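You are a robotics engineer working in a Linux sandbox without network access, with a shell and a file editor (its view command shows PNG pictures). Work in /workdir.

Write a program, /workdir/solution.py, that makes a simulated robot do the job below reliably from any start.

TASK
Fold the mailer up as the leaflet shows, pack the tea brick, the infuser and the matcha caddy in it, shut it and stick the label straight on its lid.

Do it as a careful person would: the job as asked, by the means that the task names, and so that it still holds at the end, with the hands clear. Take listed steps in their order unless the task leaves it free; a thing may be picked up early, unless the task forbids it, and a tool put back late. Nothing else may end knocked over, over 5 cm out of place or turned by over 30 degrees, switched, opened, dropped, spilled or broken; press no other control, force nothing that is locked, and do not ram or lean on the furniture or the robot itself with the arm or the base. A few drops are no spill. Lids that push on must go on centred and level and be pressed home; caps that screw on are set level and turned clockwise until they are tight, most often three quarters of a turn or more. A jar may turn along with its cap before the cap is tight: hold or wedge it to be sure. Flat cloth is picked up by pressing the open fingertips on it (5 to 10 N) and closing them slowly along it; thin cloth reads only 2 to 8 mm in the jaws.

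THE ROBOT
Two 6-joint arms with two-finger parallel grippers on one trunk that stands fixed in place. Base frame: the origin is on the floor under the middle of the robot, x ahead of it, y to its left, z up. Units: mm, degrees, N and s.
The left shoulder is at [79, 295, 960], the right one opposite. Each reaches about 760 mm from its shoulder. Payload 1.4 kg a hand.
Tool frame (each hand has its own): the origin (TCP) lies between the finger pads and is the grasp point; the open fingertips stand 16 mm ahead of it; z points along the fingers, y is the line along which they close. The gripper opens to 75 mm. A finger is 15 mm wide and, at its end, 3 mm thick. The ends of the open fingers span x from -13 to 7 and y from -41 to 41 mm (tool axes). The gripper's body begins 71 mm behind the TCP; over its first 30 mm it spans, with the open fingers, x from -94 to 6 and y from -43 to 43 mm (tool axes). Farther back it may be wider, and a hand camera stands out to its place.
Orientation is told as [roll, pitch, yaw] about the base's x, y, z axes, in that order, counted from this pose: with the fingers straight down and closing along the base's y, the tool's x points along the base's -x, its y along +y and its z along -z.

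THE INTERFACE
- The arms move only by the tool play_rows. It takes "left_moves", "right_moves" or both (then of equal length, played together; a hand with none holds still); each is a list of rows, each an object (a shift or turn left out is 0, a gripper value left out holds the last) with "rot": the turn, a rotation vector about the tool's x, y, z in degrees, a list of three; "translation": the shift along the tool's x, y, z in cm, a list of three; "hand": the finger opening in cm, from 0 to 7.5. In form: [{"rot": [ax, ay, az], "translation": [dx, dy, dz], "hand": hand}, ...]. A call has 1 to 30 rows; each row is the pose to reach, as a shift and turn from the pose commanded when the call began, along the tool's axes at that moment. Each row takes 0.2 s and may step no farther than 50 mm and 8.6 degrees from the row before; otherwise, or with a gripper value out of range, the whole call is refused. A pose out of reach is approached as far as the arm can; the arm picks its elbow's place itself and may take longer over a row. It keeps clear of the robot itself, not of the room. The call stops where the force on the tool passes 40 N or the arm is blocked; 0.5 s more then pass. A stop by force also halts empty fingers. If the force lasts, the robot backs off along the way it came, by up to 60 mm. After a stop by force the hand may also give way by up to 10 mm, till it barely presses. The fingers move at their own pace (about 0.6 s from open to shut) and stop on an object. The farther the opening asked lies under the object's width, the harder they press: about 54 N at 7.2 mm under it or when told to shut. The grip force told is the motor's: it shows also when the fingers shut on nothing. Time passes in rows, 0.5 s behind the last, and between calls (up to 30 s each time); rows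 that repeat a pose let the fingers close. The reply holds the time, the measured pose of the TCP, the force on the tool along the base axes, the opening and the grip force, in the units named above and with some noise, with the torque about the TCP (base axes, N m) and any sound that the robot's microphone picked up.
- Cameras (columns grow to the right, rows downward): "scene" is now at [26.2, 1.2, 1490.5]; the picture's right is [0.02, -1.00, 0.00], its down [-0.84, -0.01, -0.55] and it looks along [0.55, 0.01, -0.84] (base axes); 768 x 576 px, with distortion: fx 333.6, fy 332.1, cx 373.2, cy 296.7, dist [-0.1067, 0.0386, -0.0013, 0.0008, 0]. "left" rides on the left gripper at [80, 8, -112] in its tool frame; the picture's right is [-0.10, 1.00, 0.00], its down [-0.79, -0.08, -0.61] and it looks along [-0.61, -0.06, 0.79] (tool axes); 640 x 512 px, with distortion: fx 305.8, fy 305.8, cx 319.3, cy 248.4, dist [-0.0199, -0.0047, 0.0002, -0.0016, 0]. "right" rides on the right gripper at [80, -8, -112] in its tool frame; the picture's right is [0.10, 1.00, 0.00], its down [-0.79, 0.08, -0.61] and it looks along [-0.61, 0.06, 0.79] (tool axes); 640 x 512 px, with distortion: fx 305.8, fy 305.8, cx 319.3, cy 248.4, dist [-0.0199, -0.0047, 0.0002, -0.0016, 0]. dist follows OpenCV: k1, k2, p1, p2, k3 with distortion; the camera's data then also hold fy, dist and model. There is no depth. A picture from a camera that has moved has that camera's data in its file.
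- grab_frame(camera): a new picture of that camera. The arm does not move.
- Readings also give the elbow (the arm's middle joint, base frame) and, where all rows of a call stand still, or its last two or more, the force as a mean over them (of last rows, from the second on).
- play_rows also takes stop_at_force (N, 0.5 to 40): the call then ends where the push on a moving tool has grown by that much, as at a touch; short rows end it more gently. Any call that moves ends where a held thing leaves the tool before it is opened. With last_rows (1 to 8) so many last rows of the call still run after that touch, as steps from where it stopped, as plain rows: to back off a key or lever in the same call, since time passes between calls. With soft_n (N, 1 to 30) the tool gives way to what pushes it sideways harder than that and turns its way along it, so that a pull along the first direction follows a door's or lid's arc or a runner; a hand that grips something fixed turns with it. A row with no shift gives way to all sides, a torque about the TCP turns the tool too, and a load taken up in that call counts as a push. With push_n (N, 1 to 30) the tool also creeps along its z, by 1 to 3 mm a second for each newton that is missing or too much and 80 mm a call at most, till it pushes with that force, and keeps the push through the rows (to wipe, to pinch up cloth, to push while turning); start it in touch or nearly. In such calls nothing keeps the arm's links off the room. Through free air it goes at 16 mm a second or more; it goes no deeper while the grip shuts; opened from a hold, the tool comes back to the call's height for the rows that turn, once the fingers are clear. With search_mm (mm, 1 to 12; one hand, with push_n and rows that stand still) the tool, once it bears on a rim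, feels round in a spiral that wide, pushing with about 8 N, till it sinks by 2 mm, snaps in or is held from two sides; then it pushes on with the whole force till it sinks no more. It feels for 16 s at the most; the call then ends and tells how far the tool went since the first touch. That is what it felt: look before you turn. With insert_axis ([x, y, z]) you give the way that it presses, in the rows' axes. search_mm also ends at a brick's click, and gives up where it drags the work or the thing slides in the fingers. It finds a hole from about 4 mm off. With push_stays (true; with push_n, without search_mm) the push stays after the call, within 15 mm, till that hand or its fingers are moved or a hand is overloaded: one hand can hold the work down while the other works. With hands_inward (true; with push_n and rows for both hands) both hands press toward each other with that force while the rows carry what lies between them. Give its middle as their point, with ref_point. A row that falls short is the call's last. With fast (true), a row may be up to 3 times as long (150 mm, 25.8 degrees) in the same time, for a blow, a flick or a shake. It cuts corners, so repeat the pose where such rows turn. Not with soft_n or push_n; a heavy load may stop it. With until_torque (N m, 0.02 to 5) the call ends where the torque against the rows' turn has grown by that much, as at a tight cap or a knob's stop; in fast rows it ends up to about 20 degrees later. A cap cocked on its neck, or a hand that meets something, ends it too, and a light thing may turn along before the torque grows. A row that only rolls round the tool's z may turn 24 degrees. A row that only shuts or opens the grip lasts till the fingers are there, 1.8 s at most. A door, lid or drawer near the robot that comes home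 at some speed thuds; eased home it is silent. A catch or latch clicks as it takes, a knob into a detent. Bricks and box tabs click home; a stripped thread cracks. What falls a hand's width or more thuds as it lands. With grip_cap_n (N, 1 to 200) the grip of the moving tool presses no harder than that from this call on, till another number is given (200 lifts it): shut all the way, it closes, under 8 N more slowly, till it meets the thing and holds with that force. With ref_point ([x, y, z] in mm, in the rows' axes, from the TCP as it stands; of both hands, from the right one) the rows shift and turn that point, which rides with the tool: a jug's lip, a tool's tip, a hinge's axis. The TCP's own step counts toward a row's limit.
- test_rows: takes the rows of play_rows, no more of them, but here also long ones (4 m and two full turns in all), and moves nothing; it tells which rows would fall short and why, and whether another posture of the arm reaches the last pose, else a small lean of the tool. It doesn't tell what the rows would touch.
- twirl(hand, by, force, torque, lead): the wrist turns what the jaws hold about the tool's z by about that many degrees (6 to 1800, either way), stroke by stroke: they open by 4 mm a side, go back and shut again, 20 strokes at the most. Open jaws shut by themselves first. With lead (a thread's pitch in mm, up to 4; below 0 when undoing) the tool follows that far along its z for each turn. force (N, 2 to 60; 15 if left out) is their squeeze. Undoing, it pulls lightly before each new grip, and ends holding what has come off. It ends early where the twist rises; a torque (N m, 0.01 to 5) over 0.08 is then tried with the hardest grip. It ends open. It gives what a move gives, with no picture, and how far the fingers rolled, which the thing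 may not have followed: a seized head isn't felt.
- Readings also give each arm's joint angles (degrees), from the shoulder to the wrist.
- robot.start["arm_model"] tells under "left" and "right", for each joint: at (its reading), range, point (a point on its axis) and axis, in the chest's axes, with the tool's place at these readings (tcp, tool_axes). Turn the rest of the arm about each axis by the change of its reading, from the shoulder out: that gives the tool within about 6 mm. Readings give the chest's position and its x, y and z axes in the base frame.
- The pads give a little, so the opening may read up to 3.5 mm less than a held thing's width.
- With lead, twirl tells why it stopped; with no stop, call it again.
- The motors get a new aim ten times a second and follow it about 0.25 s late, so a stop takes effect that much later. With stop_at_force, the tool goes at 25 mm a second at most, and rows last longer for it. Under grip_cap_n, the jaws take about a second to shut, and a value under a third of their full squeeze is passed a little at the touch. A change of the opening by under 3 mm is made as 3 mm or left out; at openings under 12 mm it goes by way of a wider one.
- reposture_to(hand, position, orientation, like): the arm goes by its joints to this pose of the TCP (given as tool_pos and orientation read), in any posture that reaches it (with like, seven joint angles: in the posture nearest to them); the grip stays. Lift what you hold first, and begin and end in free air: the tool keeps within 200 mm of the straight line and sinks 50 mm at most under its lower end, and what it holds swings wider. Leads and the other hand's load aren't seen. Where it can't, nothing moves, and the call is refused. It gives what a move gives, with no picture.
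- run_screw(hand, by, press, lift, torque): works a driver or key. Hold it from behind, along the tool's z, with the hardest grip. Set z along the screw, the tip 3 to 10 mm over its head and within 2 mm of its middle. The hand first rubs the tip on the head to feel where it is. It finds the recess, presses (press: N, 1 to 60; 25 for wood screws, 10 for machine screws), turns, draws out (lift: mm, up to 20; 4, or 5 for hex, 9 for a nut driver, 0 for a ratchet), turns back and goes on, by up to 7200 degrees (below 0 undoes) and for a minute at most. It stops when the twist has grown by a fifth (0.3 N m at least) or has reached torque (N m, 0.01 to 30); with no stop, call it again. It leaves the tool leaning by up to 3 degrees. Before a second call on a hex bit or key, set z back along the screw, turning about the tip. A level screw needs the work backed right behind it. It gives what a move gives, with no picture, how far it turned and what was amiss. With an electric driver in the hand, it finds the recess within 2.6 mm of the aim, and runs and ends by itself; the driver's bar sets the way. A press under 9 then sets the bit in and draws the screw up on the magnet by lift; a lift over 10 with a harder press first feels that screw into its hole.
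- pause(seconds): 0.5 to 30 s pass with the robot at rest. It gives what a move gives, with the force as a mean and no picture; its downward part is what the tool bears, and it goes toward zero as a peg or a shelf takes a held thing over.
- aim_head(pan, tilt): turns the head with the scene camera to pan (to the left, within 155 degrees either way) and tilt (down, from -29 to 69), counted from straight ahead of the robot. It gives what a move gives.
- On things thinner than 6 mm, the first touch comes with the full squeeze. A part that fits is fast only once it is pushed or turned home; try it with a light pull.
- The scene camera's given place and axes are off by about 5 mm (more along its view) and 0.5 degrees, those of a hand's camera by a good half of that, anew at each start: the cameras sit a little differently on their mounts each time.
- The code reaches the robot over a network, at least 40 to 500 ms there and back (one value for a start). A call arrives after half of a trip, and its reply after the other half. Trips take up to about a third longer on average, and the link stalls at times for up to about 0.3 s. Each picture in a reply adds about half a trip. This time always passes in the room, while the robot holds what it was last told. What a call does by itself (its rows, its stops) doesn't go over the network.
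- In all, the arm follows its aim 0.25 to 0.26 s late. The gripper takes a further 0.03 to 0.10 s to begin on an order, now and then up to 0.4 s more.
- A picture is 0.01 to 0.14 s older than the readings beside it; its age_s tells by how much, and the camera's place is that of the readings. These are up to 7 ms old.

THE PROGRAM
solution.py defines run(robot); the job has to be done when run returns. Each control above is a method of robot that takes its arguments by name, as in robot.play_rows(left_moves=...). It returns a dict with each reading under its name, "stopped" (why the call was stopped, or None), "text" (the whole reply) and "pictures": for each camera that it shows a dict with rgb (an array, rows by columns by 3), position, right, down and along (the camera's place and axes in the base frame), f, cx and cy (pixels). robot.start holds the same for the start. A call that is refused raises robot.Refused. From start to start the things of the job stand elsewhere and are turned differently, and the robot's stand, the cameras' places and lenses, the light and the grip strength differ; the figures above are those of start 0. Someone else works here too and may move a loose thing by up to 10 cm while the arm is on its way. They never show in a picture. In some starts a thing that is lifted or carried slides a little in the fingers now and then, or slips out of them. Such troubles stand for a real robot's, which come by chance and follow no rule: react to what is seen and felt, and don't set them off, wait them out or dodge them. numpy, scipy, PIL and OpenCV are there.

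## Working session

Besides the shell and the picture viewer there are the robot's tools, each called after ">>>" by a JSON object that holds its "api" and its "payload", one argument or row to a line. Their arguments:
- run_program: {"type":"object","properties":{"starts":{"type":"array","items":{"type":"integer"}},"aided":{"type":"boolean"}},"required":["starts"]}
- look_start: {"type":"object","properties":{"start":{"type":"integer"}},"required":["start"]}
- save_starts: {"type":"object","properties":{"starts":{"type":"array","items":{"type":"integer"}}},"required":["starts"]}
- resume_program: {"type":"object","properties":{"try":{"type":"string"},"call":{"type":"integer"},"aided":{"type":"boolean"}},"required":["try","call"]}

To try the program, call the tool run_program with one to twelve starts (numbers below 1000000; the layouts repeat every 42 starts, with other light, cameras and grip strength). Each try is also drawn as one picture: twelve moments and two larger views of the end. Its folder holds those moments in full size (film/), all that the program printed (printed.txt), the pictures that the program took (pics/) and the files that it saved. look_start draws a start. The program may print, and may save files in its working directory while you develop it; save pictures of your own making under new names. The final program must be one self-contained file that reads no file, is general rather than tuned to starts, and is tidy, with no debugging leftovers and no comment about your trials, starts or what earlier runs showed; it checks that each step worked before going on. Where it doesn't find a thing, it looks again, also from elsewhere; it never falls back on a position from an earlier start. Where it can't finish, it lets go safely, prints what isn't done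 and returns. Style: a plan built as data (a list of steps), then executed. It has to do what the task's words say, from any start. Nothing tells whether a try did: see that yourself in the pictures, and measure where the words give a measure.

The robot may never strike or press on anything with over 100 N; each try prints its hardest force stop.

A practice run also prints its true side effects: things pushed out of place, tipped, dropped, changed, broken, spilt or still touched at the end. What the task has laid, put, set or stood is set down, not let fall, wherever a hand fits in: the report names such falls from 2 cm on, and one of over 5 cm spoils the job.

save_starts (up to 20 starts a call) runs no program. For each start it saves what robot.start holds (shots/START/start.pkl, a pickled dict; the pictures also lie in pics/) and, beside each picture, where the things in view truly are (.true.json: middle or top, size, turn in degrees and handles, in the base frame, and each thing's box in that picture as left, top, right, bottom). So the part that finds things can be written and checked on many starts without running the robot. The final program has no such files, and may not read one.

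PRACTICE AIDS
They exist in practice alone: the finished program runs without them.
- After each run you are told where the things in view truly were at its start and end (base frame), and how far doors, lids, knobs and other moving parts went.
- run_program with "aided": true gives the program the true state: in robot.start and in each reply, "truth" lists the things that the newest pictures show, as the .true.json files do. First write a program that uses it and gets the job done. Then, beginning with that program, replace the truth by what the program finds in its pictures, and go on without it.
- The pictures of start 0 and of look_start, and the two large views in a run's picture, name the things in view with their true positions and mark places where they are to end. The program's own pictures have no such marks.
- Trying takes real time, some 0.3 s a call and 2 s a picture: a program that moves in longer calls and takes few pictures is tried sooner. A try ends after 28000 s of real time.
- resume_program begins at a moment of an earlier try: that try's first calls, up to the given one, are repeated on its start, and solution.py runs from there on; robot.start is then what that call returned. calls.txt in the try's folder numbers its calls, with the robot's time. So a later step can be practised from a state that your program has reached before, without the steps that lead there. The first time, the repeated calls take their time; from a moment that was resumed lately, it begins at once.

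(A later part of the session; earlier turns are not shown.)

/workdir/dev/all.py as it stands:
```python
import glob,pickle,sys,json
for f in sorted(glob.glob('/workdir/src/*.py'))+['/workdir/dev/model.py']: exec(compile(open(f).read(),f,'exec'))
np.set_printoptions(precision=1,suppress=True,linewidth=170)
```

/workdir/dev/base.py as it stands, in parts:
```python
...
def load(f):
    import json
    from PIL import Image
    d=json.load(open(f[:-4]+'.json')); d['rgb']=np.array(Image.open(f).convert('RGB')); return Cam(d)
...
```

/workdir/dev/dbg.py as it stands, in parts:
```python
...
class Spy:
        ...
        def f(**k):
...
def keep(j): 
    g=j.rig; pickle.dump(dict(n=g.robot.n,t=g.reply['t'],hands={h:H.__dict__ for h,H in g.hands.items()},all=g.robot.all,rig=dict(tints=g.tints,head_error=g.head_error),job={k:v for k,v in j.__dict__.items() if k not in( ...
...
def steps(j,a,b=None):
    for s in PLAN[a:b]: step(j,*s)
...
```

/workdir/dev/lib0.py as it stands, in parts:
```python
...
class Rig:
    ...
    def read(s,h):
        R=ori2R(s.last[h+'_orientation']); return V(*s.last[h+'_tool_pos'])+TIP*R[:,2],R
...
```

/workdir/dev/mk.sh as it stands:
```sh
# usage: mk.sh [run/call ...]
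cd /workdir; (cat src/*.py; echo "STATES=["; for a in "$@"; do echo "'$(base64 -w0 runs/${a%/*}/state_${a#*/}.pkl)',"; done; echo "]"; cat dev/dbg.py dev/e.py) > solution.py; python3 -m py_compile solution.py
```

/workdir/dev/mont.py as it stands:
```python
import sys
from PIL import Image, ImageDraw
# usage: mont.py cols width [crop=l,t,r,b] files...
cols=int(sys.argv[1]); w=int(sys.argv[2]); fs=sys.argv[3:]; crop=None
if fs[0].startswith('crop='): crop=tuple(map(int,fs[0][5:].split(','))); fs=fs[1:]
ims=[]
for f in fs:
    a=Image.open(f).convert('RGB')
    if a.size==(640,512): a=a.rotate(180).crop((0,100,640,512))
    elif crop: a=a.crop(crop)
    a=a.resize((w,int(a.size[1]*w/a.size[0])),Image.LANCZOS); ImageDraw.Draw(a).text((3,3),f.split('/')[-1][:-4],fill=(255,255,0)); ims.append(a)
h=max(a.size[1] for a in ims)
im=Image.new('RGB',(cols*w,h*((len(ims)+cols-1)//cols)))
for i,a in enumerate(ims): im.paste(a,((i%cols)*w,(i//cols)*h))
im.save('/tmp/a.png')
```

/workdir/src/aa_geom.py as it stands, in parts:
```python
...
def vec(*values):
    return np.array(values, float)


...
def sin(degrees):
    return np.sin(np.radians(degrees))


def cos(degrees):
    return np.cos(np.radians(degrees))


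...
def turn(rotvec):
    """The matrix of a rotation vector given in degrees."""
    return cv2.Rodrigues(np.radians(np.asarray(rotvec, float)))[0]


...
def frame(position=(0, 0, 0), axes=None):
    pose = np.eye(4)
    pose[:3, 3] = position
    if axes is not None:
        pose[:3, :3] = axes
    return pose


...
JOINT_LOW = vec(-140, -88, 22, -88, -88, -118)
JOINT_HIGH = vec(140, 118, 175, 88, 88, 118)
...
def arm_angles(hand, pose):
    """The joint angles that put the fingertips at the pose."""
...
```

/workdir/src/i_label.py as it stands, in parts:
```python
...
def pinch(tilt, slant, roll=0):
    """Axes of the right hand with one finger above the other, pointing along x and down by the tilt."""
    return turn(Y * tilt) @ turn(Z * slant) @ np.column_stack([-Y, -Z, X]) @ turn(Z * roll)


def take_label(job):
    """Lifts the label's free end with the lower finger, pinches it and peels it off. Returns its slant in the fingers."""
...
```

View /workdir/runs/104_start45/film.png

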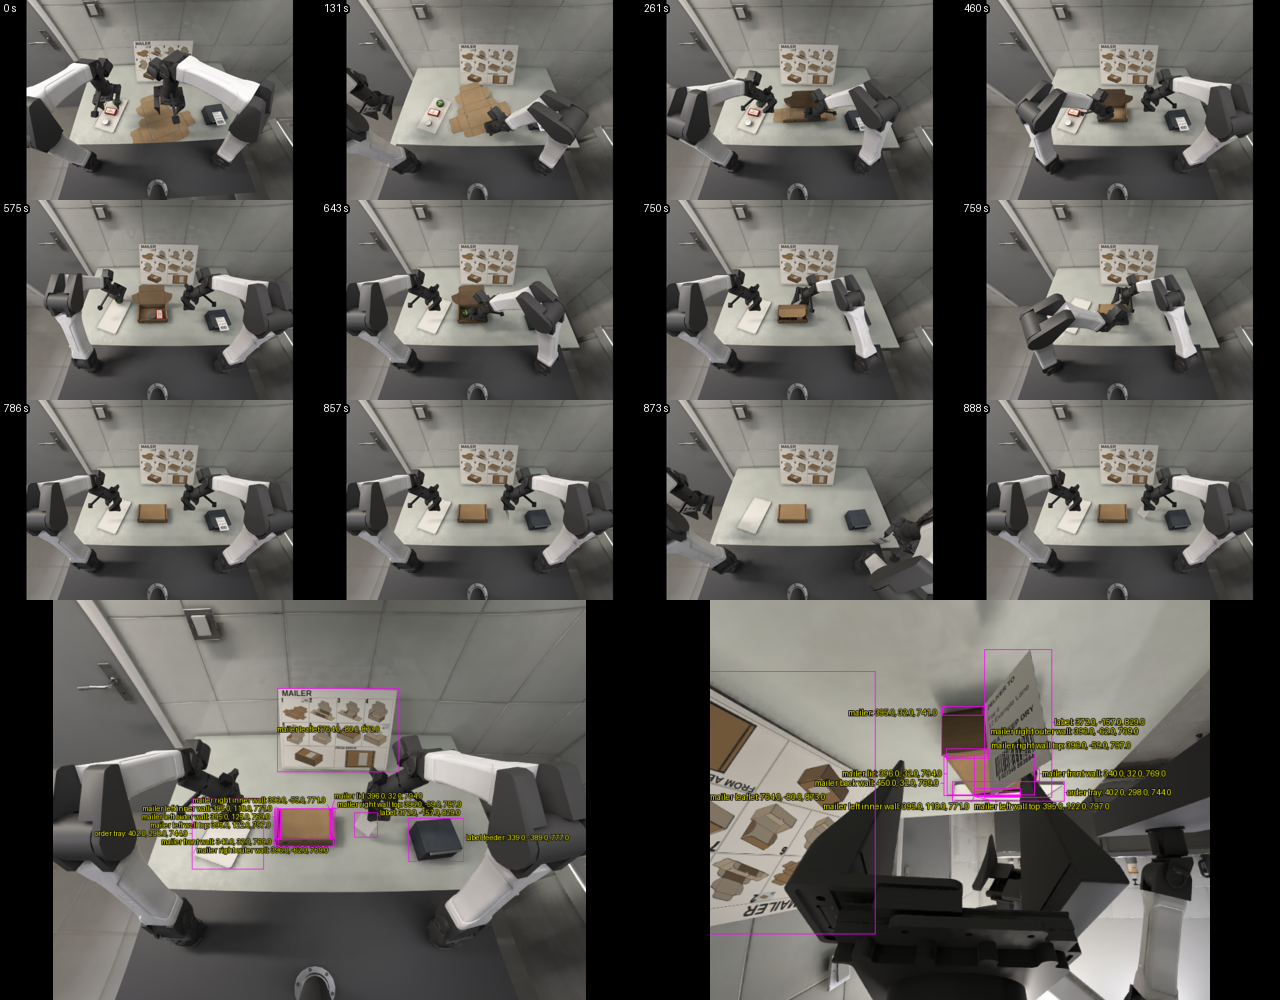

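```bash
cd /workdir; grep -n "label" runs/104_start45/trace.txt | cut -c1-150 | head -30; sed -n '/\] t=.* bring_in_reach/,$p' runs/104_start60/log.txt | cut -c1-220 | head -60; cat dev/p.py
```

```text
234:366 stick_label>take_label>find r(-98,-426,177)d(0,1,2)F(2,1,-1)g74
235:368 stick_label>take_label r(-99,-427,177)d(0,0,2)F(1,1,-3)g44
236:370 stick_label>take_label r(-121,-434,68)d(-3,0,-3)F(-3,1,-2)g44
237:371 stick_label>take_label r(-117,-435,94)d(-1,-2,1)F(-2,-1,-3)g44
238:372 stick_label>take_label r(-136,-426,83)d(-1,2,0)F(4,-1,0)g0
239:373 stick_label>take_label r(-107,-426,165)d(-2,-1,-3)F(-3,0,-3)g0
247:385 carry_out>guarded>is_labelled>inspect l(5,200,125)d(-1,1,-1)F(-4,0,0)g75 r(7,-200,125)d(0,-2,-1)F(-4,-1,-1)g75
248:390 stick_label>take_label>find r(-101,-424,177)d(0,0,2)F(1,0,-1)g75
249:392 stick_label>take_label r(-101,-424,177)d(0,0,2)F(1,1,-2)g44
250:394 stick_label>take_label r(-106,-436,68)d(-3,1,-3)F(-3,-1,-2)g44
251:395 stick_label>take_label r(-100,-439,95)d(1,-1,1)F(0,0,-1)g44
253:398 stick_label>take_label r(-103,-431,95)d(0,0,0)F(0,0,0)g0
260:408 carry_out>guarded>is_labelled>inspect l(7,200,124)d(-2,2,-2)F(-3,-1,0)g75 r(7,-199,125)d(0,-1,-1)F(-3,-1,0)g75
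261:413 stick_label>take_label>find r(-84,-426,176)d(0,-1,1)F(2,1,-1)g75
262:415 stick_label>take_label>find>stand_back l(-123,453,198)d(0,-1,-2)F(-4,-4,-2)g75 r(-126,-504,198)d(-1,1,-2)F(-2,3,0)g75
263:418 stick_label>take_label>find r(-246,-474,184)d(0,0,0)F(0,0,0)g75
264:420 stick_label>take_label>find r(-246,-474,185)d(0,0,0)F(0,1,0)g75
265:422 stick_label>take_label>find r(-246,-474,185)d(0,0,0)F(1,0,0)g75
272:432 carry_out>guarded>is_labelled>inspect l(5,199,123)d(-2,0,-3)F(-5,0,0)g75 r(6,-200,124)d(0,-2,-2)F(-4,-1,0)g75
[5] t=4 bring_in_reach
  10 sight (70) (349,12,18) d(3,5,0)  
[10] t=20 calibrate left
  28 sight (70) (349,12,18) d(3,5,0)  
[28] t=51 calibrate right
  46 sight (71) (349,12,18) d(3,5,0)  
[46] t=85 prise_front
  57 sight (69,89,83) (353,13,18) d(3,5,0) f=20 
[57] t=120 lift_lid
   NOTE 58 ["right hand out of reach, approached as far as the arm can: row 13 (row 13: the arm would meet the robot's body; short by 16.0 mm and 0.0 degrees)"]
   NOTE 60 ["right hand out of reach, approached as far as the arm can: row 6 (row 6: the arm would meet the robot's body; short by 12.0 mm and 2.0 degrees)"]
  63 sight (63,67) (354,12,18) d(4,4,0) tilt=-0? f=-1/2 !b=5 !l=-6
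TROUBLE 64 [('lift_lid', 'require(job.hands["left"].opening > 0.5, "the lid\'s wing is ')]
     67 after l(171,98,40)d(2,0,-1)F(-2,1,2)g0.0 r(-89,-49,5)d(2,-1,2)F(0,-1,2)g0.0  box(-4,-4,0)
Trouble trying to lift the lid off the table: the lid's wing is not in the fingers
  77 sight (70,87,84) (351,12,17) d(4,5,0) b=2 l=-3/-1 lw=-1 f=10 
[77] t=158 lift_lid
   NOTE 78 ["right hand out of reach, approached as far as the arm can: row 13 (row 13: the arm would meet the robot's body; short by 21.0 mm and 0.0 degrees)"]
   NOTE 80 ["right hand out of reach, approached as far as the arm can: row 5 (row 5: the arm would meet the robot's body; short by 4.0 mm and 1.0 degrees)"]
   NOTE 82 ["right hand out of reach, approached as far as the arm can: row 1 (row 1: the arm would meet the robot's body; short by 4.0 mm and 1.0 degrees)"]
TROUBLE 83 [('lift_lid', 'job.hold("right", (-88, 50), axes, 10)'), ('hold', 'self.move(hand, [to((point[0] - 45, max(point[1], 170), 110)')]
     86 after l(108,177,123)d(3,1,-3)F(-3,1,0)g74.9 r(-90,-51,4)d(2,-1,2)F(-1,-1,3)g0.0 b=3 l=-4 box(-2,-3,0)
Trouble trying to lift the lid off the table: a pose is out of reach
  96 sight (70,89,86) (351,13,16) d(4,5,0) b=2 l=-3/-1 lw=-0 f=10 
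[96] t=188 lift_lid
   NOTE 97 ["right hand out of reach, approached as far as the arm can: row 11 (row 11: the arm would meet the robot's body; short by 5.0 mm and 0.0 degrees)"]
   NOTE 99 ["right hand out of reach, approached as far as the arm can: row 7 (row 7: the arm would meet the robot's body; short by 18.0 mm and 4.0 degrees)"]
  102 sight (62,89) (352,14,16) d(3,4,0) tilt=2? f=2 b=-2/3 l=-1/-4 lw=0 
TROUBLE 103 [('lift_lid', 'require(job.hands["left"].opening > 0.5, "the lid\'s wing is ')]
     106 after l(167,100,39)d(-2,1,-1)F(-2,1,1)g0.0 r(-90,-50,4)d(2,-1,2)F(-1,-1,4)g0.0  box(-3,-4,0)
Trouble trying to lift the lid off the table: the lid's wing is not in the fingers
  116 sight (69,90,86) (350,14,15) d(4,5,-1) b=2 l=-3/-1 lw=-0 f=9 
STOP 116 given up
# p.py run cols width [crop=..] call...   -> /tmp/a.png
import sys,pickle,glob,subprocess
run,cols,w,*r=sys.argv[1:]; d=f'/workdir/runs/{run}'; L=pickle.load(open(d+'/looks.pkl','rb'))
fs=sorted(glob.glob(d+'/pics/*.png'),key=lambda f:int(f.split('/')[-1].split('_')[0]))[-len(L):]; M={l['n']:f for l,f in zip(L,fs)}
subprocess.run(['python3','/workdir/dev/mont.py',cols,w]+[x if '=' in x else M[int(x)] for x in r])
```

```bash
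cd /workdir; python3 dev/p.py 104_start45 3 420 367 374 391; sed -n 1,40p src/bc_things.py; grep -n "seek label" runs/104_start*/log.txt | cut -c1-110 | grep -v " 0\.[23]"; sed -n 365,374p runs/104_start45/calls.txt | cut -c1-200
```

```text
# ---------------------------------------------------------------- seeing the other things

TRAY_FLOOR, FEEDER_TOP = 746.0, 815.0


def block(length, width, height):
    return np.array([(a * length / 2, b * width / 2, z) for a in (-1, 1) for b in (-1, 1) for z in (0, height)])


def drum(width, height):
    return np.array([(cos(a) * width / 2, sin(a) * width / 2, z) for a in range(0, 360, 15) for z in (0, height)])


def disc(width):
    return cv2.getStructuringElement(cv2.MORPH_ELLIPSE, (2 * int(width / 2) + 1,) * 2)


def closed(image, width):
    return cv2.morphologyEx(np.float32(image), cv2.MORPH_CLOSE, disc(width))


def filled(mask, width):
    """Joins the parts of a mask that lie near each other, and fills each group's hull."""
    mask = np.uint8(closed(mask, width))
    for contour in cv2.findContours(mask, cv2.RETR_EXTERNAL, cv2.CHAIN_APPROX_SIMPLE)[0]:
        cv2.fillConvexPoly(mask, cv2.convexHull(contour), 1)
    return mask


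def votes(mask, rgb):
    """+1 on the thing, -1 on what is light beside it, 0 where something dark may hide it."""
    return np.where(mask, 1, np.where(rgb[..., 0] > 0.45 * np.percentile(rgb[..., 0], 90), -1, 0))


def card_votes(rgb, step):
    return votes(card_colours(rgb)[2], rgb)


runs/104_start43/log.txt:72:  321 seek label 0.95 d(-1,0,-1) at(54,-364,75,-3,0)
runs/104_start43/log.txt:73:  328 seek label 0.01 d(-40,22,-35) at(72,-364,148,-3,50)
runs/104_start43/log.txt:76:  342 seek label 0.97 d(-2,0,-1) at(0,-22,56,0,2)
runs/104_start44/log.txt:72:  323 seek label 0.92 d(0,0,0) at(117,-398,75,-8,0)
runs/104_start44/log.txt:73:  330 seek label -0.00 d(-41,24,-41) at(138,-401,146,-8,50)
runs/104_start44/log.txt:76:  344 seek label 0.91 d(0,-2,0) at(2,-20,56,0,2)
runs/104_start45/log.txt:85:  367 seek label 0.91 d(-4,2,-1) at(-96,-426,75,6,0)
runs/104_start45/log.txt:86:  374 seek label 0.89 d(-4,0,0) at(-78,-427,75,8,0)
runs/104_start45/log.txt:93:  391 seek label 0.95 d(-7,1,-1) at(-78,-427,75,8,0)
runs/104_start45/log.txt:101:  414 seek label 0.61 d(44,-10,-3) at(-87,-393,140,-16,78)
runs/104_start45/log.txt:102:  416 seek label 0.62 d(-169,15,-1) at(-133,-472,165,-32,85)
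runs/104_start46/log.txt:76:  329 seek label 0.91 d(2,1,0) at(50,-375,75,31,0)
runs/104_start46/log.txt:77:  336 seek label -0.16 d(-1,-11,-75) at(66,-366,151,16,51)
runs/104_start46/log.txt:80:  350 seek label 0.93 d(-1,-1,-1) at(-4,-24,56,-1,3)
runs/104_start48/log.txt:75:  329 seek label 0.87 d(-2,0,0) at(-30,-261,75,-5,0)
runs/104_start48/log.txt:76:  336 seek label 0.03 d(-42,17,-45) at(-11,-257,148,-4,49)
runs/104_start48/log.txt:79:  350 seek label 0.91 d(-1,-1,1) at(0,-19,56,0,2)
runs/104_start49/log.txt:81:  354 seek label 0.88 d(-3,-1,1) at(124,-277,75,-25,0)
runs/104_start49/log.txt:82:  361 seek label -0.24 d(0,-16,81) at(142,-283,146,-25,50)
runs/104_start49/log.txt:85:  375 seek label 0.92 d(0,-1,0) at(0,-20,56,0,2)
runs/104_start55/log.txt:72:  324 seek label 0.89 d(-5,1,0) at(21,-337,75,18,0)
runs/104_start55/log.txt:73:  331 seek label -0.02 d(-45,5,-40) at(40,-331,149,18,49)
runs/104_start55/log.txt:76:  345 seek label 0.90 d(0,-2,0) at(2,-21,56,1,2)
runs/104_start59/log.txt:72:  320 seek label 0.93 d(-1,0,-1) at(-6,-444,75,5,0)
runs/104_start59/log.txt:73:  327 seek label -0.19 d(-11,-15,-88) at(13,-445,150,-3,50)
runs/104_start59/log.txt:76:  341 seek label 0.90 d(-3,-1,0) at(-1,-24,57,0,2)
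runs/104_start61/log.txt:72:  318 seek label 0.93 d(-4,-1,-1) at(-24,-404,75,-28,0)
runs/104_start61/log.txt:73:  325 seek label -0.24 d(-1,-16,80) at(-6,-409,148,-28,49)
runs/104_start61/log.txt:76:  339 seek label 0.92 d(-4,0,0) at(0,-19,56,0,2)
365 786.9 s grab_frame
366 792.3 s play_rows
367 792.5 s grab_frame
368 793.9 s play_rows
369 795.6 s reposture_to
370 797.9 s play_rows
371 799.5 s play_rows
372 801.7 s play_rows
373 804.9 s play_rows
374 805.2 s grab_frame
```

View /tmp/a.png

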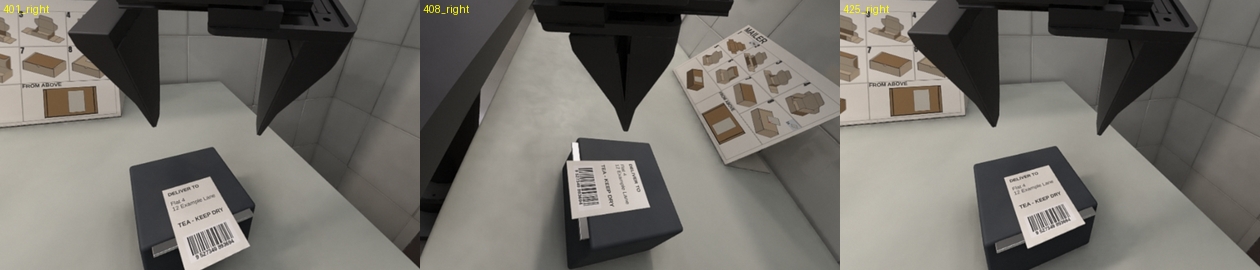

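```bash
cd /workdir; cat src/c_rig.py; sed -n 60,132p src/aa_geom.py
```

```text
# ---------------------------------------------------------------- moving the hands


class Trouble(Exception):
    """A step did not work."""


def require(condition, complaint):
    if not condition:
        raise Trouble(complaint)


JOINT_STIFFNESS = vec(80, 80, 80, 10, 10, 10)
JOINT_LAG = vec(0.25, 0.85, 0.55, 0.45, 0.45, 0.35)
FINGER_ENDS = np.array([(5, 39.7, 0), (5, -39.7, 0)])
JOINT_PLAY = vec(0.11, 0.02, 0, 0, 0, 0.05)
# An arm's errors: joint offsets, sag of joints 2 to 5, pose of the arm's foot, pose of the camera.
ERROR_MEAN = np.r_[0, 0.2, 0.6, 0.5, 0, 0, 0.05, 0.03, 0.33, 0.85, 5, 0, -2.5, 0.15, -1.25, 0, 0, 0, 0, -0.25, 0, 0]
ERROR_SPREAD = np.r_[0.7, 0.8, 0.8, 3, 2, 2, 0.015, 0.03, 0.1, 0.15, 14, 10, 3, 0.25, 0.35, 0.05, [2.5] * 3, [0.3] * 3]


class Hand:
    """One arm: what was commanded, what is read, and where its fingertips truly are."""

    def __init__(self, name, reply):
        self.name = name
        self.error = ERROR_MEAN.copy()
        self.misfits = []
        self.mount = None
        self.take(reply)
        self.grip = min(self.opening, 75)
        self.start_from_reading()

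    def take(self, reply):
        axes = Rotation.from_euler("xyz", reply[self.name + "_orientation"], degrees=True).as_matrix() @ FINGERS_DOWN
        self.reading = frame(vec(*reply[self.name + "_tool_pos"]) + TIP * axes[:, 2], axes)
        self.angles = arm_angles(self.name, self.reading)
        self.opening = reply[self.name + "_opening"]
        self.force = vec(*reply[self.name + "_ft_force"])

    def start_from_reading(self):
        self.command, self.aim = self.reading, self.angles
        self.way, self.push = np.zeros(6), np.zeros(3)

    @staticmethod
    def joint_error(q, error):
        pitch = q[1] + q[2] + q[3] - 90
        wrist = cos(pitch) * (1.1 + 0.53 * cos(q[4]))
        elbow = wrist + 5.43 * sin(q[1] + q[2] - ELBOW_CRANK)
        weights = vec(elbow + 8.4 * sin(q[1]), elbow, wrist, -0.53 * sin(q[4]) * sin(pitch))
        return error[:6] + np.r_[0, error[6:10] * weights, 0]

    def foot_error(self, error):
        foot = frame(vec(60, 300 * SIDE[self.name], 920))
        return foot @ nudge(error[10:16]) @ inverse(foot)

    def true_pose(self, q, error=None):
        error = self.error if error is None else error
        return self.foot_error(error) @ arm_chain(self.name, q + self.joint_error(q, error))[0]

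    def angles_for(self, pose):
        wanted = arm_angles(self.name, inverse(self.foot_error(self.error)) @ pose)
        q = wanted
        for _ in range(2):
            q = wanted - self.joint_error(q, self.error)
        return q

    def room(self, *waypoints):
        """How many degrees the joints stay within their limits."""
        q = np.array([self.angles_for(at.pose) for at in waypoints])
        return min((q - JOINT_LOW).min(), (JOINT_HIGH - q).min())

    @property
    def settled(self):
        return self.angles - JOINT_PLAY * self.way

    @property
    def pose(self):
        return self.true_pose(self.settled)

    @property
    def goal(self):
        return self.true_pose(self.aim)

    def camera_at(self, q):
        return self.true_pose(q) @ self.mount @ nudge(self.error[16:])

    def follow(self, rows):
        """For each row: the joint angles, the way each joint last turned, the pose to command, grip and push."""
        aim, way, command = self.aim, self.way, self.command
        for at in rows:
            q = self.angles_for(at.pose)
            if (q < JOINT_LOW - 3).any() or (q > JOINT_HIGH + 3).any():
                raise Trouble(f"the {self.name} hand cannot reach {at.pose[:3, 3].round()}")
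            aim, way = q, np.clip(way + (q - aim) / 0.15, -1, 1)
            levers = arm_levers(self.name, q)
            strain = np.degrees(levers.T @ at.push / JOINT_STIFFNESS)
            strain /= max(1, np.abs(strain).max() / 13.5, np.linalg.norm(levers @ np.radians(strain)) / 0.135)
            led = arm_chain(self.name, np.clip(q + JOINT_LAG * way + strain, JOINT_LOW, JOINT_HIGH - 1))[0]
            size = (np.linalg.norm(gap(led, command).reshape(2, 3), axis=1) / (47, 8.5)).max()
            command = led if size <= 1 else between(command, led, 1 / size)
            yield aim, way, command, at.grip, at.push

    def calibrate(self, sightings, picture, tips):
        """Fits the arm's errors to sightings (joint angles, camera pose, its covariance)."""
        floor = np.diag(np.repeat([0.4, 0.08], 3)**2)
        weights = [np.linalg.cholesky(np.linalg.inv(2 * scatter + floor)).T for _, _, scatter in sightings]

        def misfit(x):
            error = ERROR_MEAN + x * ERROR_SPREAD
            mount = self.mount @ nudge(error[16:])
            poses = [weight @ gap(inverse(camera) @ self.true_pose(q, error) @ mount, np.eye(4))
                     for weight, (q, camera, _) in zip(weights, sightings)]
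            ends = picture.placed(mount).project(FINGER_ENDS)
            return np.r_[np.ravel(poses), np.ravel(ends[ends[:, 0].argsort()] - tips) / 0.6, x]

        first = least_squares(misfit, np.zeros(len(ERROR_MEAN)))
        result = least_squares(misfit, first.x, loss="soft_l1", f_scale=2)
        self.error = ERROR_MEAN + result.x * ERROR_SPREAD
        self.misfits = np.linalg.norm(result.fun[:6 * len(sightings)].reshape(-1, 6), axis=1)


def between(start, end, share):
    step = gap(end, start) * share
    return frame(start[:3, 3] + step[:3], turn(step[3:]) @ start[:3, :3])


class At:
    """A waypoint: fingertip pose, finger opening and the force to exert. What is left out stays as it was."""

    def __init__(self, pose=None, grip=None, push=None, speed=None, rows=1):
        self.pose, self.grip, self.speed, self.rows = pose, grip, speed, rows
        self.push = None if push is None else np.zeros(3) + push

    def after(self, last):
        fields = zip((self.pose, self.grip, self.push), (last.pose, last.grip, last.push))
        return At(*(old if new is None else new for new, old in fields), self.speed, self.rows)

    def rows_from(self, last, speed):
        shift, twist = np.linalg.norm(gap(self.pose, last.pose).reshape(2, 3), axis=1)
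        change = np.linalg.norm(self.push - last.push)
        return int(np.ceil(max(shift / (0.2 * (self.speed or speed)), twist / 7, change / 4, self.rows)))

    def toward(self, end, share):
        return At(between(self.pose, end.pose, share), end.grip, self.push + share * (end.push - self.push))


class Rig:
    """Moves the fingertips along true poses, leading each joint by what its friction holds back."""

    def __init__(self, robot):
        self.robot = robot
        self.reply = robot.start if "left_tool_pos" in robot.start else robot.pause(seconds=0.5)
        self.hands = {name: Hand(name, self.reply) for name in HANDS}
        self.heard = ""
        self.tints = {}
        self.head_error = np.eye(4)

    def take(self, reply):
        self.reply = reply
        self.heard += reply["text"]
        for hand in self.hands.values():
            hand.take(reply)
        return reply

    def move(self, paths, speed=150, **options):
        """Paths list waypoints for each hand; the hands go through them in step."""
        rows = {name: [] for name in paths}
        now = {name: At(self.hands[name].goal, self.hands[name].grip, self.hands[name].push) for name in paths}
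        for index in range(max(map(len, paths.values()))):
            then = {name: (path[index] if index < len(path) else At()).after(now[name]) for name, path in paths.items()}
            count = max(then[name].rows_from(now[name], speed) for name in paths)
            for name in paths:
                rows[name] += [now[name].toward(then[name], (k + 1) / count) for k in range(count)]
            now = then
        done, shortfalls = 0, 0
        while done < len(rows[name]):
            played, short = self.play({name: some[done:done + 30] for name, some in rows.items()}, options)
            done, shortfalls = done + played, shortfalls + short
            if shortfalls > 2:
                raise Trouble("a pose is out of reach")

    def play(self, rows, options):
        """Returns how many rows were played, and whether the last of them fell short."""
        states = {name: list(self.hands[name].follow(some)) for name, some in rows.items()}
        moves = {}
        for name, some in states.items():
            origin = inverse(self.hands[name].command @ frame(-TIP * Z))
            steps = [(origin @ command @ frame(-TIP * Z), grip) for _, _, command, grip, _ in some]
            moves[name + "_moves"] = [{"translation": (step[:3, 3] / 10).tolist(), "rot": rotvec(step[:3, :3]).tolist(),
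                                       "hand": float(min(grip, 75)) / 10} for step, grip in steps]
        reply = self.take(self.robot.play_rows(**moves, **options))
        short = {name: int(row) for name, row in re.findall(r"(left|right) hand out of reach.*?rows? (\d+)", reply["text"])}
        played = min(short.values(), default=len(some))
        for name, some in states.items():
            hand = self.hands[name]
            hand.aim, hand.way, hand.command, hand.grip, hand.push = some[played - 1]
        for name, hand in self.hands.items():
            if reply["stopped"] or name in short:
                hand.start_from_reading()
                with contextlib.suppress(self.robot.Refused):
                    self.swing(name, hand.goal)
        if reply["stopped"]:
            raise Trouble(reply["stopped"])
        return played, bool(short)

    def swing(self, name, pose):
        """Goes through free air by the joints. That also tells the commanded pose anew."""
        hand = self.hands[name]
        q = hand.angles_for(pose)
        way = np.clip(hand.way + (q - hand.aim) / 0.15, -1, 1)
        command = arm_chain(name, q + JOINT_LAG * way)[0]
        euler = Rotation.from_matrix(command[:3, :3] @ FINGERS_DOWN).as_euler("xyz", degrees=True)
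        self.take(self.robot.reposture_to(hand=name, position=carry(command, -TIP * Z).tolist(), orientation=euler.tolist(),
                                          like=np.insert(q, 2, 0).tolist()))
        hand.aim, hand.way, hand.command, hand.push = q, way, command, np.zeros(3)

    def look(self, camera):
        picture = Picture(self.robot.grab_frame(camera=camera)["pictures"][camera])
        if camera in HANDS:
            hand = self.hands[camera]
            if hand.mount is None:
                hand.mount = inverse(hand.reading) @ picture.pose
            picture.pose = hand.camera_at(hand.settled)
        else:
            picture.pose = picture.pose @ self.head_error
        if camera not in self.tints:
            self.tints[camera] = table_tint(picture)
        picture.rgb /= self.tints[camera]
        return picture
        pose[:3, :3] = axes
    return pose


def on_table(x, y, yaw):
    return frame((x, y, TABLE), turn(Z * yaw))


def nudge(six):
    """The pose of a shift (mm) and a rotation vector (degrees)."""
    return frame(six[:3], turn(six[3:6]))


def inverse(pose):
    return frame(-pose[:3, :3].T @ pose[:3, 3], pose[:3, :3].T)


def carry(pose, points):
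    return np.asarray(points, float) @ pose[:3, :3].T + pose[:3, 3]


def gap(pose, other):
    """Shift and turn that lead from the other pose to this one."""
    return np.r_[pose[:3, 3] - other[:3, 3], rotvec(pose[:3, :3] @ other[:3, :3].T)]


# ---------------------------------------------------------------- the arms

UPPER_ARM, FOREARM, ELBOW_CRANK, WRIST_LINK = 264.0, 252.24, 13.76, 74.0
WRIST_TO_TIP = vec(44.0, 0.0, 166.3 + TIP)
JOINT_LOW = vec(-140, -88, 22, -88, -88, -118)
JOINT_HIGH = vec(140, 118, 175, 88, 88, 118)


def arm_chain(hand, q):
    """Fingertip pose and the places of shoulder, elbow and wrist joints at the angles q."""
    swing = turn(Z * q[0])
    pitch = q[1] + q[2] - 90 + q[3]
    shoulder = vec(60, 300 * SIDE[hand], 960) + 20 * swing[:, 0]
    elbow = shoulder + UPPER_ARM * swing @ vec(sin(q[1]), 0, cos(q[1]))
    lean = q[1] + q[2] - ELBOW_CRANK
    cuff = elbow + FOREARM * swing @ vec(sin(lean), 0, cos(lean))
    link = swing @ turn(Y * pitch)
    wrist = cuff + WRIST_LINK * link[:, 0]
    axes = link @ turn(Z * q[4]) @ turn(Y * 90) @ turn(Z * q[5])
    return frame(wrist + axes @ WRIST_TO_TIP, axes), [shoulder, elbow, cuff, wrist, wrist + 60 * link[:, 2]]


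def arm_levers(hand, q):
    """How the fingertips move with each joint, in metres per radian."""
    pose, (shoulder, elbow, cuff, wrist, motor) = arm_chain(hand, q)
    across = turn(Z * q[0])[:, 1]
    axes = [Z, across, across, across, unit(motor - wrist), pose[:3, 2]]
    pivots = [vec(60, 300 * SIDE[hand], 0), shoulder, elbow, cuff, wrist, wrist]
    return np.cross(axes, pose[:3, 3] - pivots).T / 1000


def arm_angles(hand, pose):
    """The joint angles that put the fingertips at the pose."""
    axes = pose[:3, :3]
    wrist = pose[:3, 3] - axes @ WRIST_TO_TIP - vec(60, 300 * SIDE[hand], 960)
    swing = atan(wrist[1], wrist[0])
    local = turn(-Z * swing) @ axes
    pitch = atan(-local[2, 2], local[0, 2])
    splay = atan(local[1, 2], np.hypot(local[0, 2], local[2, 2]))
    rest = (turn(Y * pitch) @ turn(Z * splay) @ turn(Y * 90)).T @ local
    out = np.hypot(wrist[0], wrist[1]) - 20 - WRIST_LINK * cos(pitch)
    up = wrist[2] + WRIST_LINK * sin(pitch)
    cosine = (out**2 + up**2 - UPPER_ARM**2 - FOREARM**2) / (2 * UPPER_ARM * FOREARM)
    bend = np.degrees(np.arccos(np.clip(cosine, -1, 1))) - 200 * max(cosine - 1, 0)
    lift = 90 - atan(up, out) - atan(FOREARM * sin(bend), UPPER_ARM + FOREARM * cos(bend))
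    elbow = bend + ELBOW_CRANK
    return vec(swing, lift, elbow, pitch - lift - elbow + 90, splay, atan(rest[1, 0], rest[0, 0]))
```

```bash
cd /workdir; cat dev/dry.py | head -70; python3 - <<'E'
import pickle
R=pickle.load(open('/workdir/dev/rooms.pkl','rb'))
print(type(R), R[0] if isinstance(R,(list,dict)) else '')
E
```

```text
# dry run on a perfect robot: python3 dev/dry.py first last [layouts]
exec(open('/workdir/dev/data.py').read())
import traceback
from multiprocessing import Pool
ROOMS=pickle.load(open('/workdir/dev/rooms.pkl','rb')); ERROR_MEAN[:]=0
class Fake:
    class Refused(Exception): pass
    def __init__(s):
        s.p={h:frame((270,480*SIDE[h],940),FINGERS_DOWN) for h in HANDS}; s.g={h:75. for h in HANDS}; s.start=s.reply()
    def reply(s):
        r=dict(text='click',stopped=None,t=0)
        for h in HANDS:
            r[h+'_tool_pos']=(s.p[h]@frame(-TIP*Z))[:3,3]; r[h+'_orientation']=Rotation.from_matrix(s.p[h][:3,:3]@FINGERS_DOWN).as_euler('xyz',degrees=True)
            r[h+'_opening']=max(s.g[h],2.); r[h+'_ft_force']=(0,0,20)
        return r
W={}; ROWS=[0]
def note(k,v): W[k]=min(W.get(k,999),v)
def fake_play(g,rows,options):
    f=g.robot; n=len(next(iter(rows.values()))); ROWS[0]+=n+4
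    st=[x for x in traceback.extract_stack() if '/src/' in x.filename and x.name not in('move','braced','steer','bear')]; w=f'{st[-1].name}:{st[-1].lineno}'
    F=R['T']['label feeder']; FI=inverse(frame(F['centre'],turn(Z*F['yaw']))); fs=vec(*F['size'])/2
    for i in range(n):
        for h,some in rows.items(): f.p[h],f.g[h]=some[i].pose,some[i].grip
        if i%3 and i<n-1: continue
        for h,some in rows.items():
            p=f.p[h]; q=arm_angles(h,p); m=np.minimum(q-JOINT_LOW,JOINT_HIGH-q); note((w,h[0],f'J{m.argmin()+1}'),m.min()+3)
            Lv=arm_levers(h,q); s=np.degrees(Lv.T@some[i].push/JOINT_STIFFNESS)
            if np.linalg.norm(some[i].push)>8: note((w,h[0],'stretch'),(q[2]-ELBOW_CRANK)-40)
            note((w,h[0],f'strain{np.abs(s).argmax()+1}'),18-np.abs(s).max())
            H=hulls(h,round(f.g[h])); body=carry(p,np.vstack([x for k,(E,x) in H.items() if k[0]!='f'])); C,r=arm_spheres(h,p)
            P=np.vstack([body,C[:4]]); r4=np.r_[np.zeros(len(body)),r[:4]]
            note((w,h[0],'table'),(P[:,2]-r4).min()-TABLE); note((w,h[0],'plate'),(box_sd(P,(-200,-400,800),(165,400,862))-r4).min()-9)
            note((w,h[0],'feeder'),(box_sd(carry(FI,P),-fs,fs)-r4).min())
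            if STEP<13:
                for k in GOODS:
                    if k in R['T']: c=R['T'][k]['centre']; note((w,h[0],'goods'),(box_sd(P,(c[0]-30,c[1]-30,700),(c[0]+30,c[1]+30,770))-r4).min())
    g.take(f.reply())
    for h,some in rows.items():
        H=g.hands[h]; H.aim=H.angles; H.grip=some[-1].grip; H.push=some[-1].push; H.command=f.p[h]
    return n,False
Rig.play=fake_play; Rig.swing=lambda g,h,pose:fake_play(g,{h:[At(pose,g.hands[h].grip,0)]},{})
Hand.goal=Hand.pose=property(lambda s:J.rig.robot.p[s.name])
def fake_sight(j,*a): j.folds={**j.folds,**j.expected}; j.expected={}
Job.sight=fake_sight; require=lambda *a:None; Rig.look=lambda g,c:None
seek_mailer=lambda p,box,folds:(box@nudge(OFF),1); seek_thing=lambda p,name,*a:(J.places[name],1)
OFF=np.zeros(6)
def layout(k):
    global J,R,STEP
    R=ROOMS[k]; J=Job(Rig(Fake())); T=R['T']; m=T['mailer']; J.box=on_table(*m['centre'][:2],m['yaw']+90); J.room=R['room']; out={}
    for n in THINGS:
        t=T.get(n) or T['label feeder' if n=='label' else 'order tray']; J.places[n]=frame((*t['centre'][:2],HAUNTS[n][2]),turn(Z*((t.get('yaw',0)+90*(n=='label' or n not in T)+90)%180-90)))
    for STEP,(title,action,check,*args) in enumerate(PLAN[:B]):
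        W.clear(); ROWS[0]=0; action(J,*args); fake_sight(J)
        if action is prise_front: J.box=J.box@nudge((12,0,0,0,0,-2))
        if STEP>=A: out[STEP]=(ROWS[0],dict(W))
    return out
def nop(*a): pass
PLAN=[(t,nop if a in(survey,calibrate) else a,*r) for t,a,*r in PLAN]
if __name__=='__main__':
    A,B=map(int,sys.argv[1:3]); ks=[int(k) for k in sys.argv[3:]] or list(ROOMS)
    res=Pool(8).map(layout,ks)
    for s in range(A,B):
        agg={}
        for k,o in zip(ks,res):
            for key,v in o[s][1].items():
                if v<8: agg.setdefault(key,[]).append((round(v),k))
        print(s,PLAN[s][1].__name__,f'{res[0][s][0]/5:.0f}s')
        for key,l in agg.items(): print('    ',*key,' '.join(f"{(18-v if key[2].startswith('strain') else v+40 if key[2]=='stretch' else v-3 if key[2][0]=='J' else v)}@{k}" for v,k in sorted(l)[:6]),f'+{len(l)-6}'*(len(l)>6))
<class 'dict'> {'room': {'front': np.int64(330), 'rear': np.int64(771), 'left': 348.0, 'right': np.float64(-242.24133924064134)}, 'T': {'mailer': {'name': 'mailer', 'centre': [475.0, 54.0, 741.0], 'size': [186.0, 111.0, 3.0], 'yaw': -97.0, 'tilt': 0, 'foot_top_z': [740.0, 743.0], 'box': [130, 190, 271, 269]}, 'tea brick': {'name': 'tea brick', 'centre': [488.0, 349.0, 755.0], 'size': [76.0, 46.0, 19.0], 'yaw': -79.0, 'tilt': 0, 'foot_top_z': [746.0, 765.0], 'box': [384, 220, 443, 263]}, 'mailer inside': {'name': 'mailer inside', 'top': [479.0, 53.0, 743.0], 'size': [142.0, 84.0], 'yaw': -97.0}, 'infuser': {'name': 'infuser', 'centre': [569.0, 364.0, 757.0], 'size': [44.0, 44.0, 23.0], 'yaw': -83.0, 'tilt': 0, 'foot_top_z': [746.0, 769.0]}, 'matcha caddy': {'name': 'matcha caddy', 'centre': [407.0, 348.0, 757.0], 'size': [55.0, 55.0, 22.0], 'yaw': -83.0, 'tilt': 0, 'foot_top_z': [746.0, 768.0], 'box':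 [399, 165, 448, 212]}, 'label': {'name': 'label', 'centre': [472.0, -301.0, 815.0], 'size': [58.0, 86.0, 0.0], 'yaw': -129.0, 'tilt': 0, 'foot_top_z': [814.0, 816.0]}, 'mailer right front ear': {'name': 'mailer right front ear', 'centre': [380.0, -50.0, 741.0], 'handles': [[382.0, -70.0, 741.0]], 'moves': 'turns', 'axis': [-0.99, 0.12, 0.0], 'pivot': [381.0, -26.0, 741.0], 'now': -0.0, 'shut_open': [90.0, 0.0], 'box': [85, 150, 132, 189]}, 'mailer front wall': {'name': 'mailer front wall', 'centre': [393.0, 63.0, 741.0], 'moves': 'turns', 'axis': [0.12, 0.99, 0.0], 'pivot': [420.0, 60.0, 741.0], 'now': 0.0, 'shut_open': [90.0, 0.0], 'box': [121, 149, 269, 204]}, 'mailer left front ear': {'name': 'mailer left front ear', 'centre': [407.0, 177.0, 741.0], 'handles': [[413.0, 195.0, 741.0]], 'moves': 'turns', 'axis': [0.99, -0.12, 0.0], 'pivot': [402.0, 153.0, 741.0], 'now': -0.0, 'shut_open': [90.0, 0.0], 'box': [267, 164, 308, 204]}, 'mailer right outer wall': {'name': 'mailer right outer wall', 'centre': [460.0, -67.0, 741.0], 'moves': 'turns', 'axis': [-0.99, 0.12, 0.0], 'pivot': [464.0, -39.0, 741.0], 'now': -0.0, 'shut_open': [90.0, 0.0], 'box': [88, 185, 148, 259]}, 'mailer right wall top': {'name': 'mailer right wall top', 'centre': [457.0, -97.0, 741.0], 'moves': 'turns', 'axis': [-0.99, 0.12, 0.0], 'pivot': [457.0, -94.0, 741.0], 'now': 0.0, 'shut_open': [90.0, 0.0], 'box': [84, 188, 112, 254]}, 'mailer right inner wall': {'name': 'mailer right inner wall', 'centre': [453.0, -127.0, 741.0], 'handles': [[451.0, -146.0, 741.0]], 'moves': 'turns', 'axis': [-0.99, 0.12, 0.0], 'pivot': [456.0, -100.0, 741.0], 'now': 0.0, 'shut_open': [90.0, 0.0], 'box': [46, 186, 108, 253]}, 'mailer left wall top': {'name': 'mailer left wall top', 'centre': [493.0, 204.0, 741.0], 'moves':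 'turns', 'axis': [0.99, -0.12, 0.0], 'pivot': [492.0, 201.0, 741.0], 'now': 0.0, 'shut_open': [90.0, 0.0], 'box': [306, 209, 316, 271]}, 'mailer left inner wall': {'name': 'mailer left inner wall', 'centre': [496.0, 234.0, 741.0], 'handles': [[499.0, 254.0, 741.0]], 'moves': 'turns', 'axis': [0.99, -0.12, 0.0], 'pivot': [493.0, 208.0, 741.0], 'now': 0.0, 'shut_open': [90.0, 0.0], 'box': [310, 209, 356, 272]}, 'mailer left outer wall': {'name': 'mailer left outer wall', 'centre': [489.0, 174.0, 741.0], 'moves': 'turns', 'axis': [0.99, -0.12, 0.0], 'pivot': [486.0, 146.0, 741.0], 'now': -0.0, 'shut_open': [90.0, 0.0], 'box': [270, 202, 312, 272]}, 'order tray': {'name': 'order tray', 'centre': [492.0, 354.0, 744.0], 'size': [150.0, 260.0, 9.0], 'yaw': -83.0, 'tilt': 0, 'foot_top_z': [740.0, 749.0], 'box': [355, 142, 481, 311]}, 'label feeder': {'name': 'label feeder', 'centre': [503.0, -326.0, 777.0], 'size': [120.0, 118.0, 75.0], 'yaw': -129.0, 'tilt': 0, 'foot_top_z': [740.0, 815.0]}}, 'feeder': array([[ 511.09238826, -409.75866076],
       [ 586.61083519, -316.50114538],
       [ 494.90761174, -242.24133924],
       [ 419.38916481, -335.49885462]]), 'tray': array([[630.17120047, 295.40205327],
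       [611.89079896, 444.28397602],
       [353.82879953, 412.59794673],
       [372.10920104, 263.71602398]])}
```

```bash
cd /workdir; cat > dev/t42.py <<'E'
exec(open('/workdir/dev/data.py').read())
ROOMS=pickle.load(open('/workdir/dev/rooms.pkl','rb'))
for k,R in ROOMS.items():
    T=R['T']; t=T.get('label'); f=T['label feeder']
    yaw=f['yaw']+90; c=vec(*f['centre'][:2])-40*vec(cos(yaw),sin(yaw))
    label=frame((*c,815),turn(Z*yaw))
    def under(way,x,z,o): return label@frame((x-43,0,z),pinch(*way))@frame((2,-o/2,13))
    def rm(way):
        q=np.array([arm_angles('right',under(way,0,-5,44)),arm_angles('right',under(way,32,105,0))]); m=np.minimum(q-JOINT_LOW,JOINT_HIGH-q); return m.min(),np.unravel_index(m.argmin(),m.shape)
    def merit(way): return min(rm(way)[0],12)-np.abs(vec(*way)-(45,0,0)).sum()/15
    way=max(itertools.product((40,45,50,55,60),(-15,-10,-5,0,5,10),(0,10,20,30)),key=merit)
    r=R['room']; m=T['mailer']
    print(k,c.round(),yaw,way,round(rm(way)[0]),[int(x) for x in rm(way)[1]],'| room',*[round(float(r[x])) for x in r],'| mailer',m['centre'][:2],m['yaw']+90, '| leaflet',T.get('mailer leaflet',{}).get('centre',[])[:2],T.get('mailer leaflet',{}).get('yaw'))
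E
python3 dev/t42.py
```

```text
0 [ 472. -301.] -39.0 (45, 0, 0) 50 [0, 4] | room 330 771 348 -242 | mailer [475.0, 54.0] -7.0 | leaflet [] None
1 [ 458. -340.] -2.0 (45, 0, 0) 23 [0, 2] | room 258 695 338 -279 | mailer [392.0, -33.0] 1.0 | leaflet [] None
2 [ 522. -369.] -8.0 (45, 0, 0) 33 [1, 5] | room 310 787 281 -307 | mailer [456.0, -72.0] -17.0 | leaflet [] None
3 [ 299. -394.] 6.0 (60, 5, 20) 13 [0, 5] | room 194 659 267 -324 | mailer [284.0, -55.0] 19.0 | leaflet [] None
4 [ 450. -350.] 32.0 (45, -10, 20) 13 [0, 5] | room 322 779 316 -247 | mailer [442.0, -27.0] -5.0 | leaflet [] None
5 [ 368. -266.] -36.0 (45, 0, 0) 34 [0, 2] | room 194 699 354 -207 | mailer [302.0, 72.0] -30.0 | leaflet [] None
6 [ 355. -217.] -5.0 (45, 0, 0) 15 [0, 2] | room 226 835 439 -155 | mailer [332.0, 151.0] -6.0 | leaflet [] None
7 [ 519. -245.] -25.0 (45, 0, 0) 56 [0, 4] | room 318 767 416 -183 | mailer [458.0, 55.0] -21.0 | leaflet [] None
8 [ 458. -222.] 16.0 (45, 0, 0) 24 [0, 2] | room 274 743 429 -137 | mailer [405.0, 65.0] 15.0 | leaflet [] None
9 [ 418. -314.] -27.0 (45, 0, 0) 28 [0, 2] | room 266 759 334 -252 | mailer [401.0, 38.0] 3.0 | leaflet [] None
10 [ 398. -332.] 25.0 (45, 0, 20) 15 [0, 5] | room 266 735 296 -236 | mailer [396.0, -19.0] -14.0 | leaflet [] None
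11 [ 473. -270.] 1.0 (45, 0, 0) 28 [0, 2] | room 314 803 387 -208 | mailer [457.0, 84.0] -11.0 | leaflet [] None
14 [ 356. -416.] -4.0 (55, 0, 0) 13 [0, 2] | room 226 679 228 -355 | mailer [350.0, -131.0] 1.0 | leaflet [] None
15 [ 408. -243.] -20.0 (45, 0, 0) 31 [0, 2] | room 270 735 353 -180 | mailer [384.0, 51.0] -3.0 | leaflet [] None
12 [ 388. -300.] 4.0 (50, -5, 0) 13 [0, 2] | room 222 651 385 -225 | mailer [367.0, 49.0] 28.0 | leaflet [] None
13 [ 423. -314.] 18.0 (45, -5, 0) 13 [0, 2] | room 226 691 360 -229 | mailer [327.0, 62.0] -13.0 | leaflet [] None
16 [ 402. -376.] 27.0 (45, 0, 30) 12 [0, 5] | room 218 663 301 -272 | mailer [342.0, 9.0] -18.0 | leaflet [] None
17 [ 407. -411.] 8.0 (45, 0, 10) 13 [0, 5] | room 218 631 287 -341 | mailer [326.0, -70.0] 7.0 | leaflet [] None
18 [ 359. -304.] 2.0 (60, 0, 0) 16 [0, 2] | room 190 599 351 -236 | mailer [313.0, 32.0] 8.0 | leaflet [] None
19 [ 376. -376.] -27.0 (45, 0, 0) 14 [0, 2] | room 186 615 275 -308 | mailer [311.0, -13.0] -4.0 | leaflet [] None
```

```bash
cd /workdir; cat > dev/e.py <<'E'
ATTEMPTS=1
PEEK=[('take_label',('right',))]
SHOW={'right'}
def go(j):
    steps(j,0,2); steps(j,3,4); keep(j); print('['+str(j.rig.robot.n)+'] label')
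    take_label(j)
E
sh dev/mk.sh
```

```text
(no output)
```

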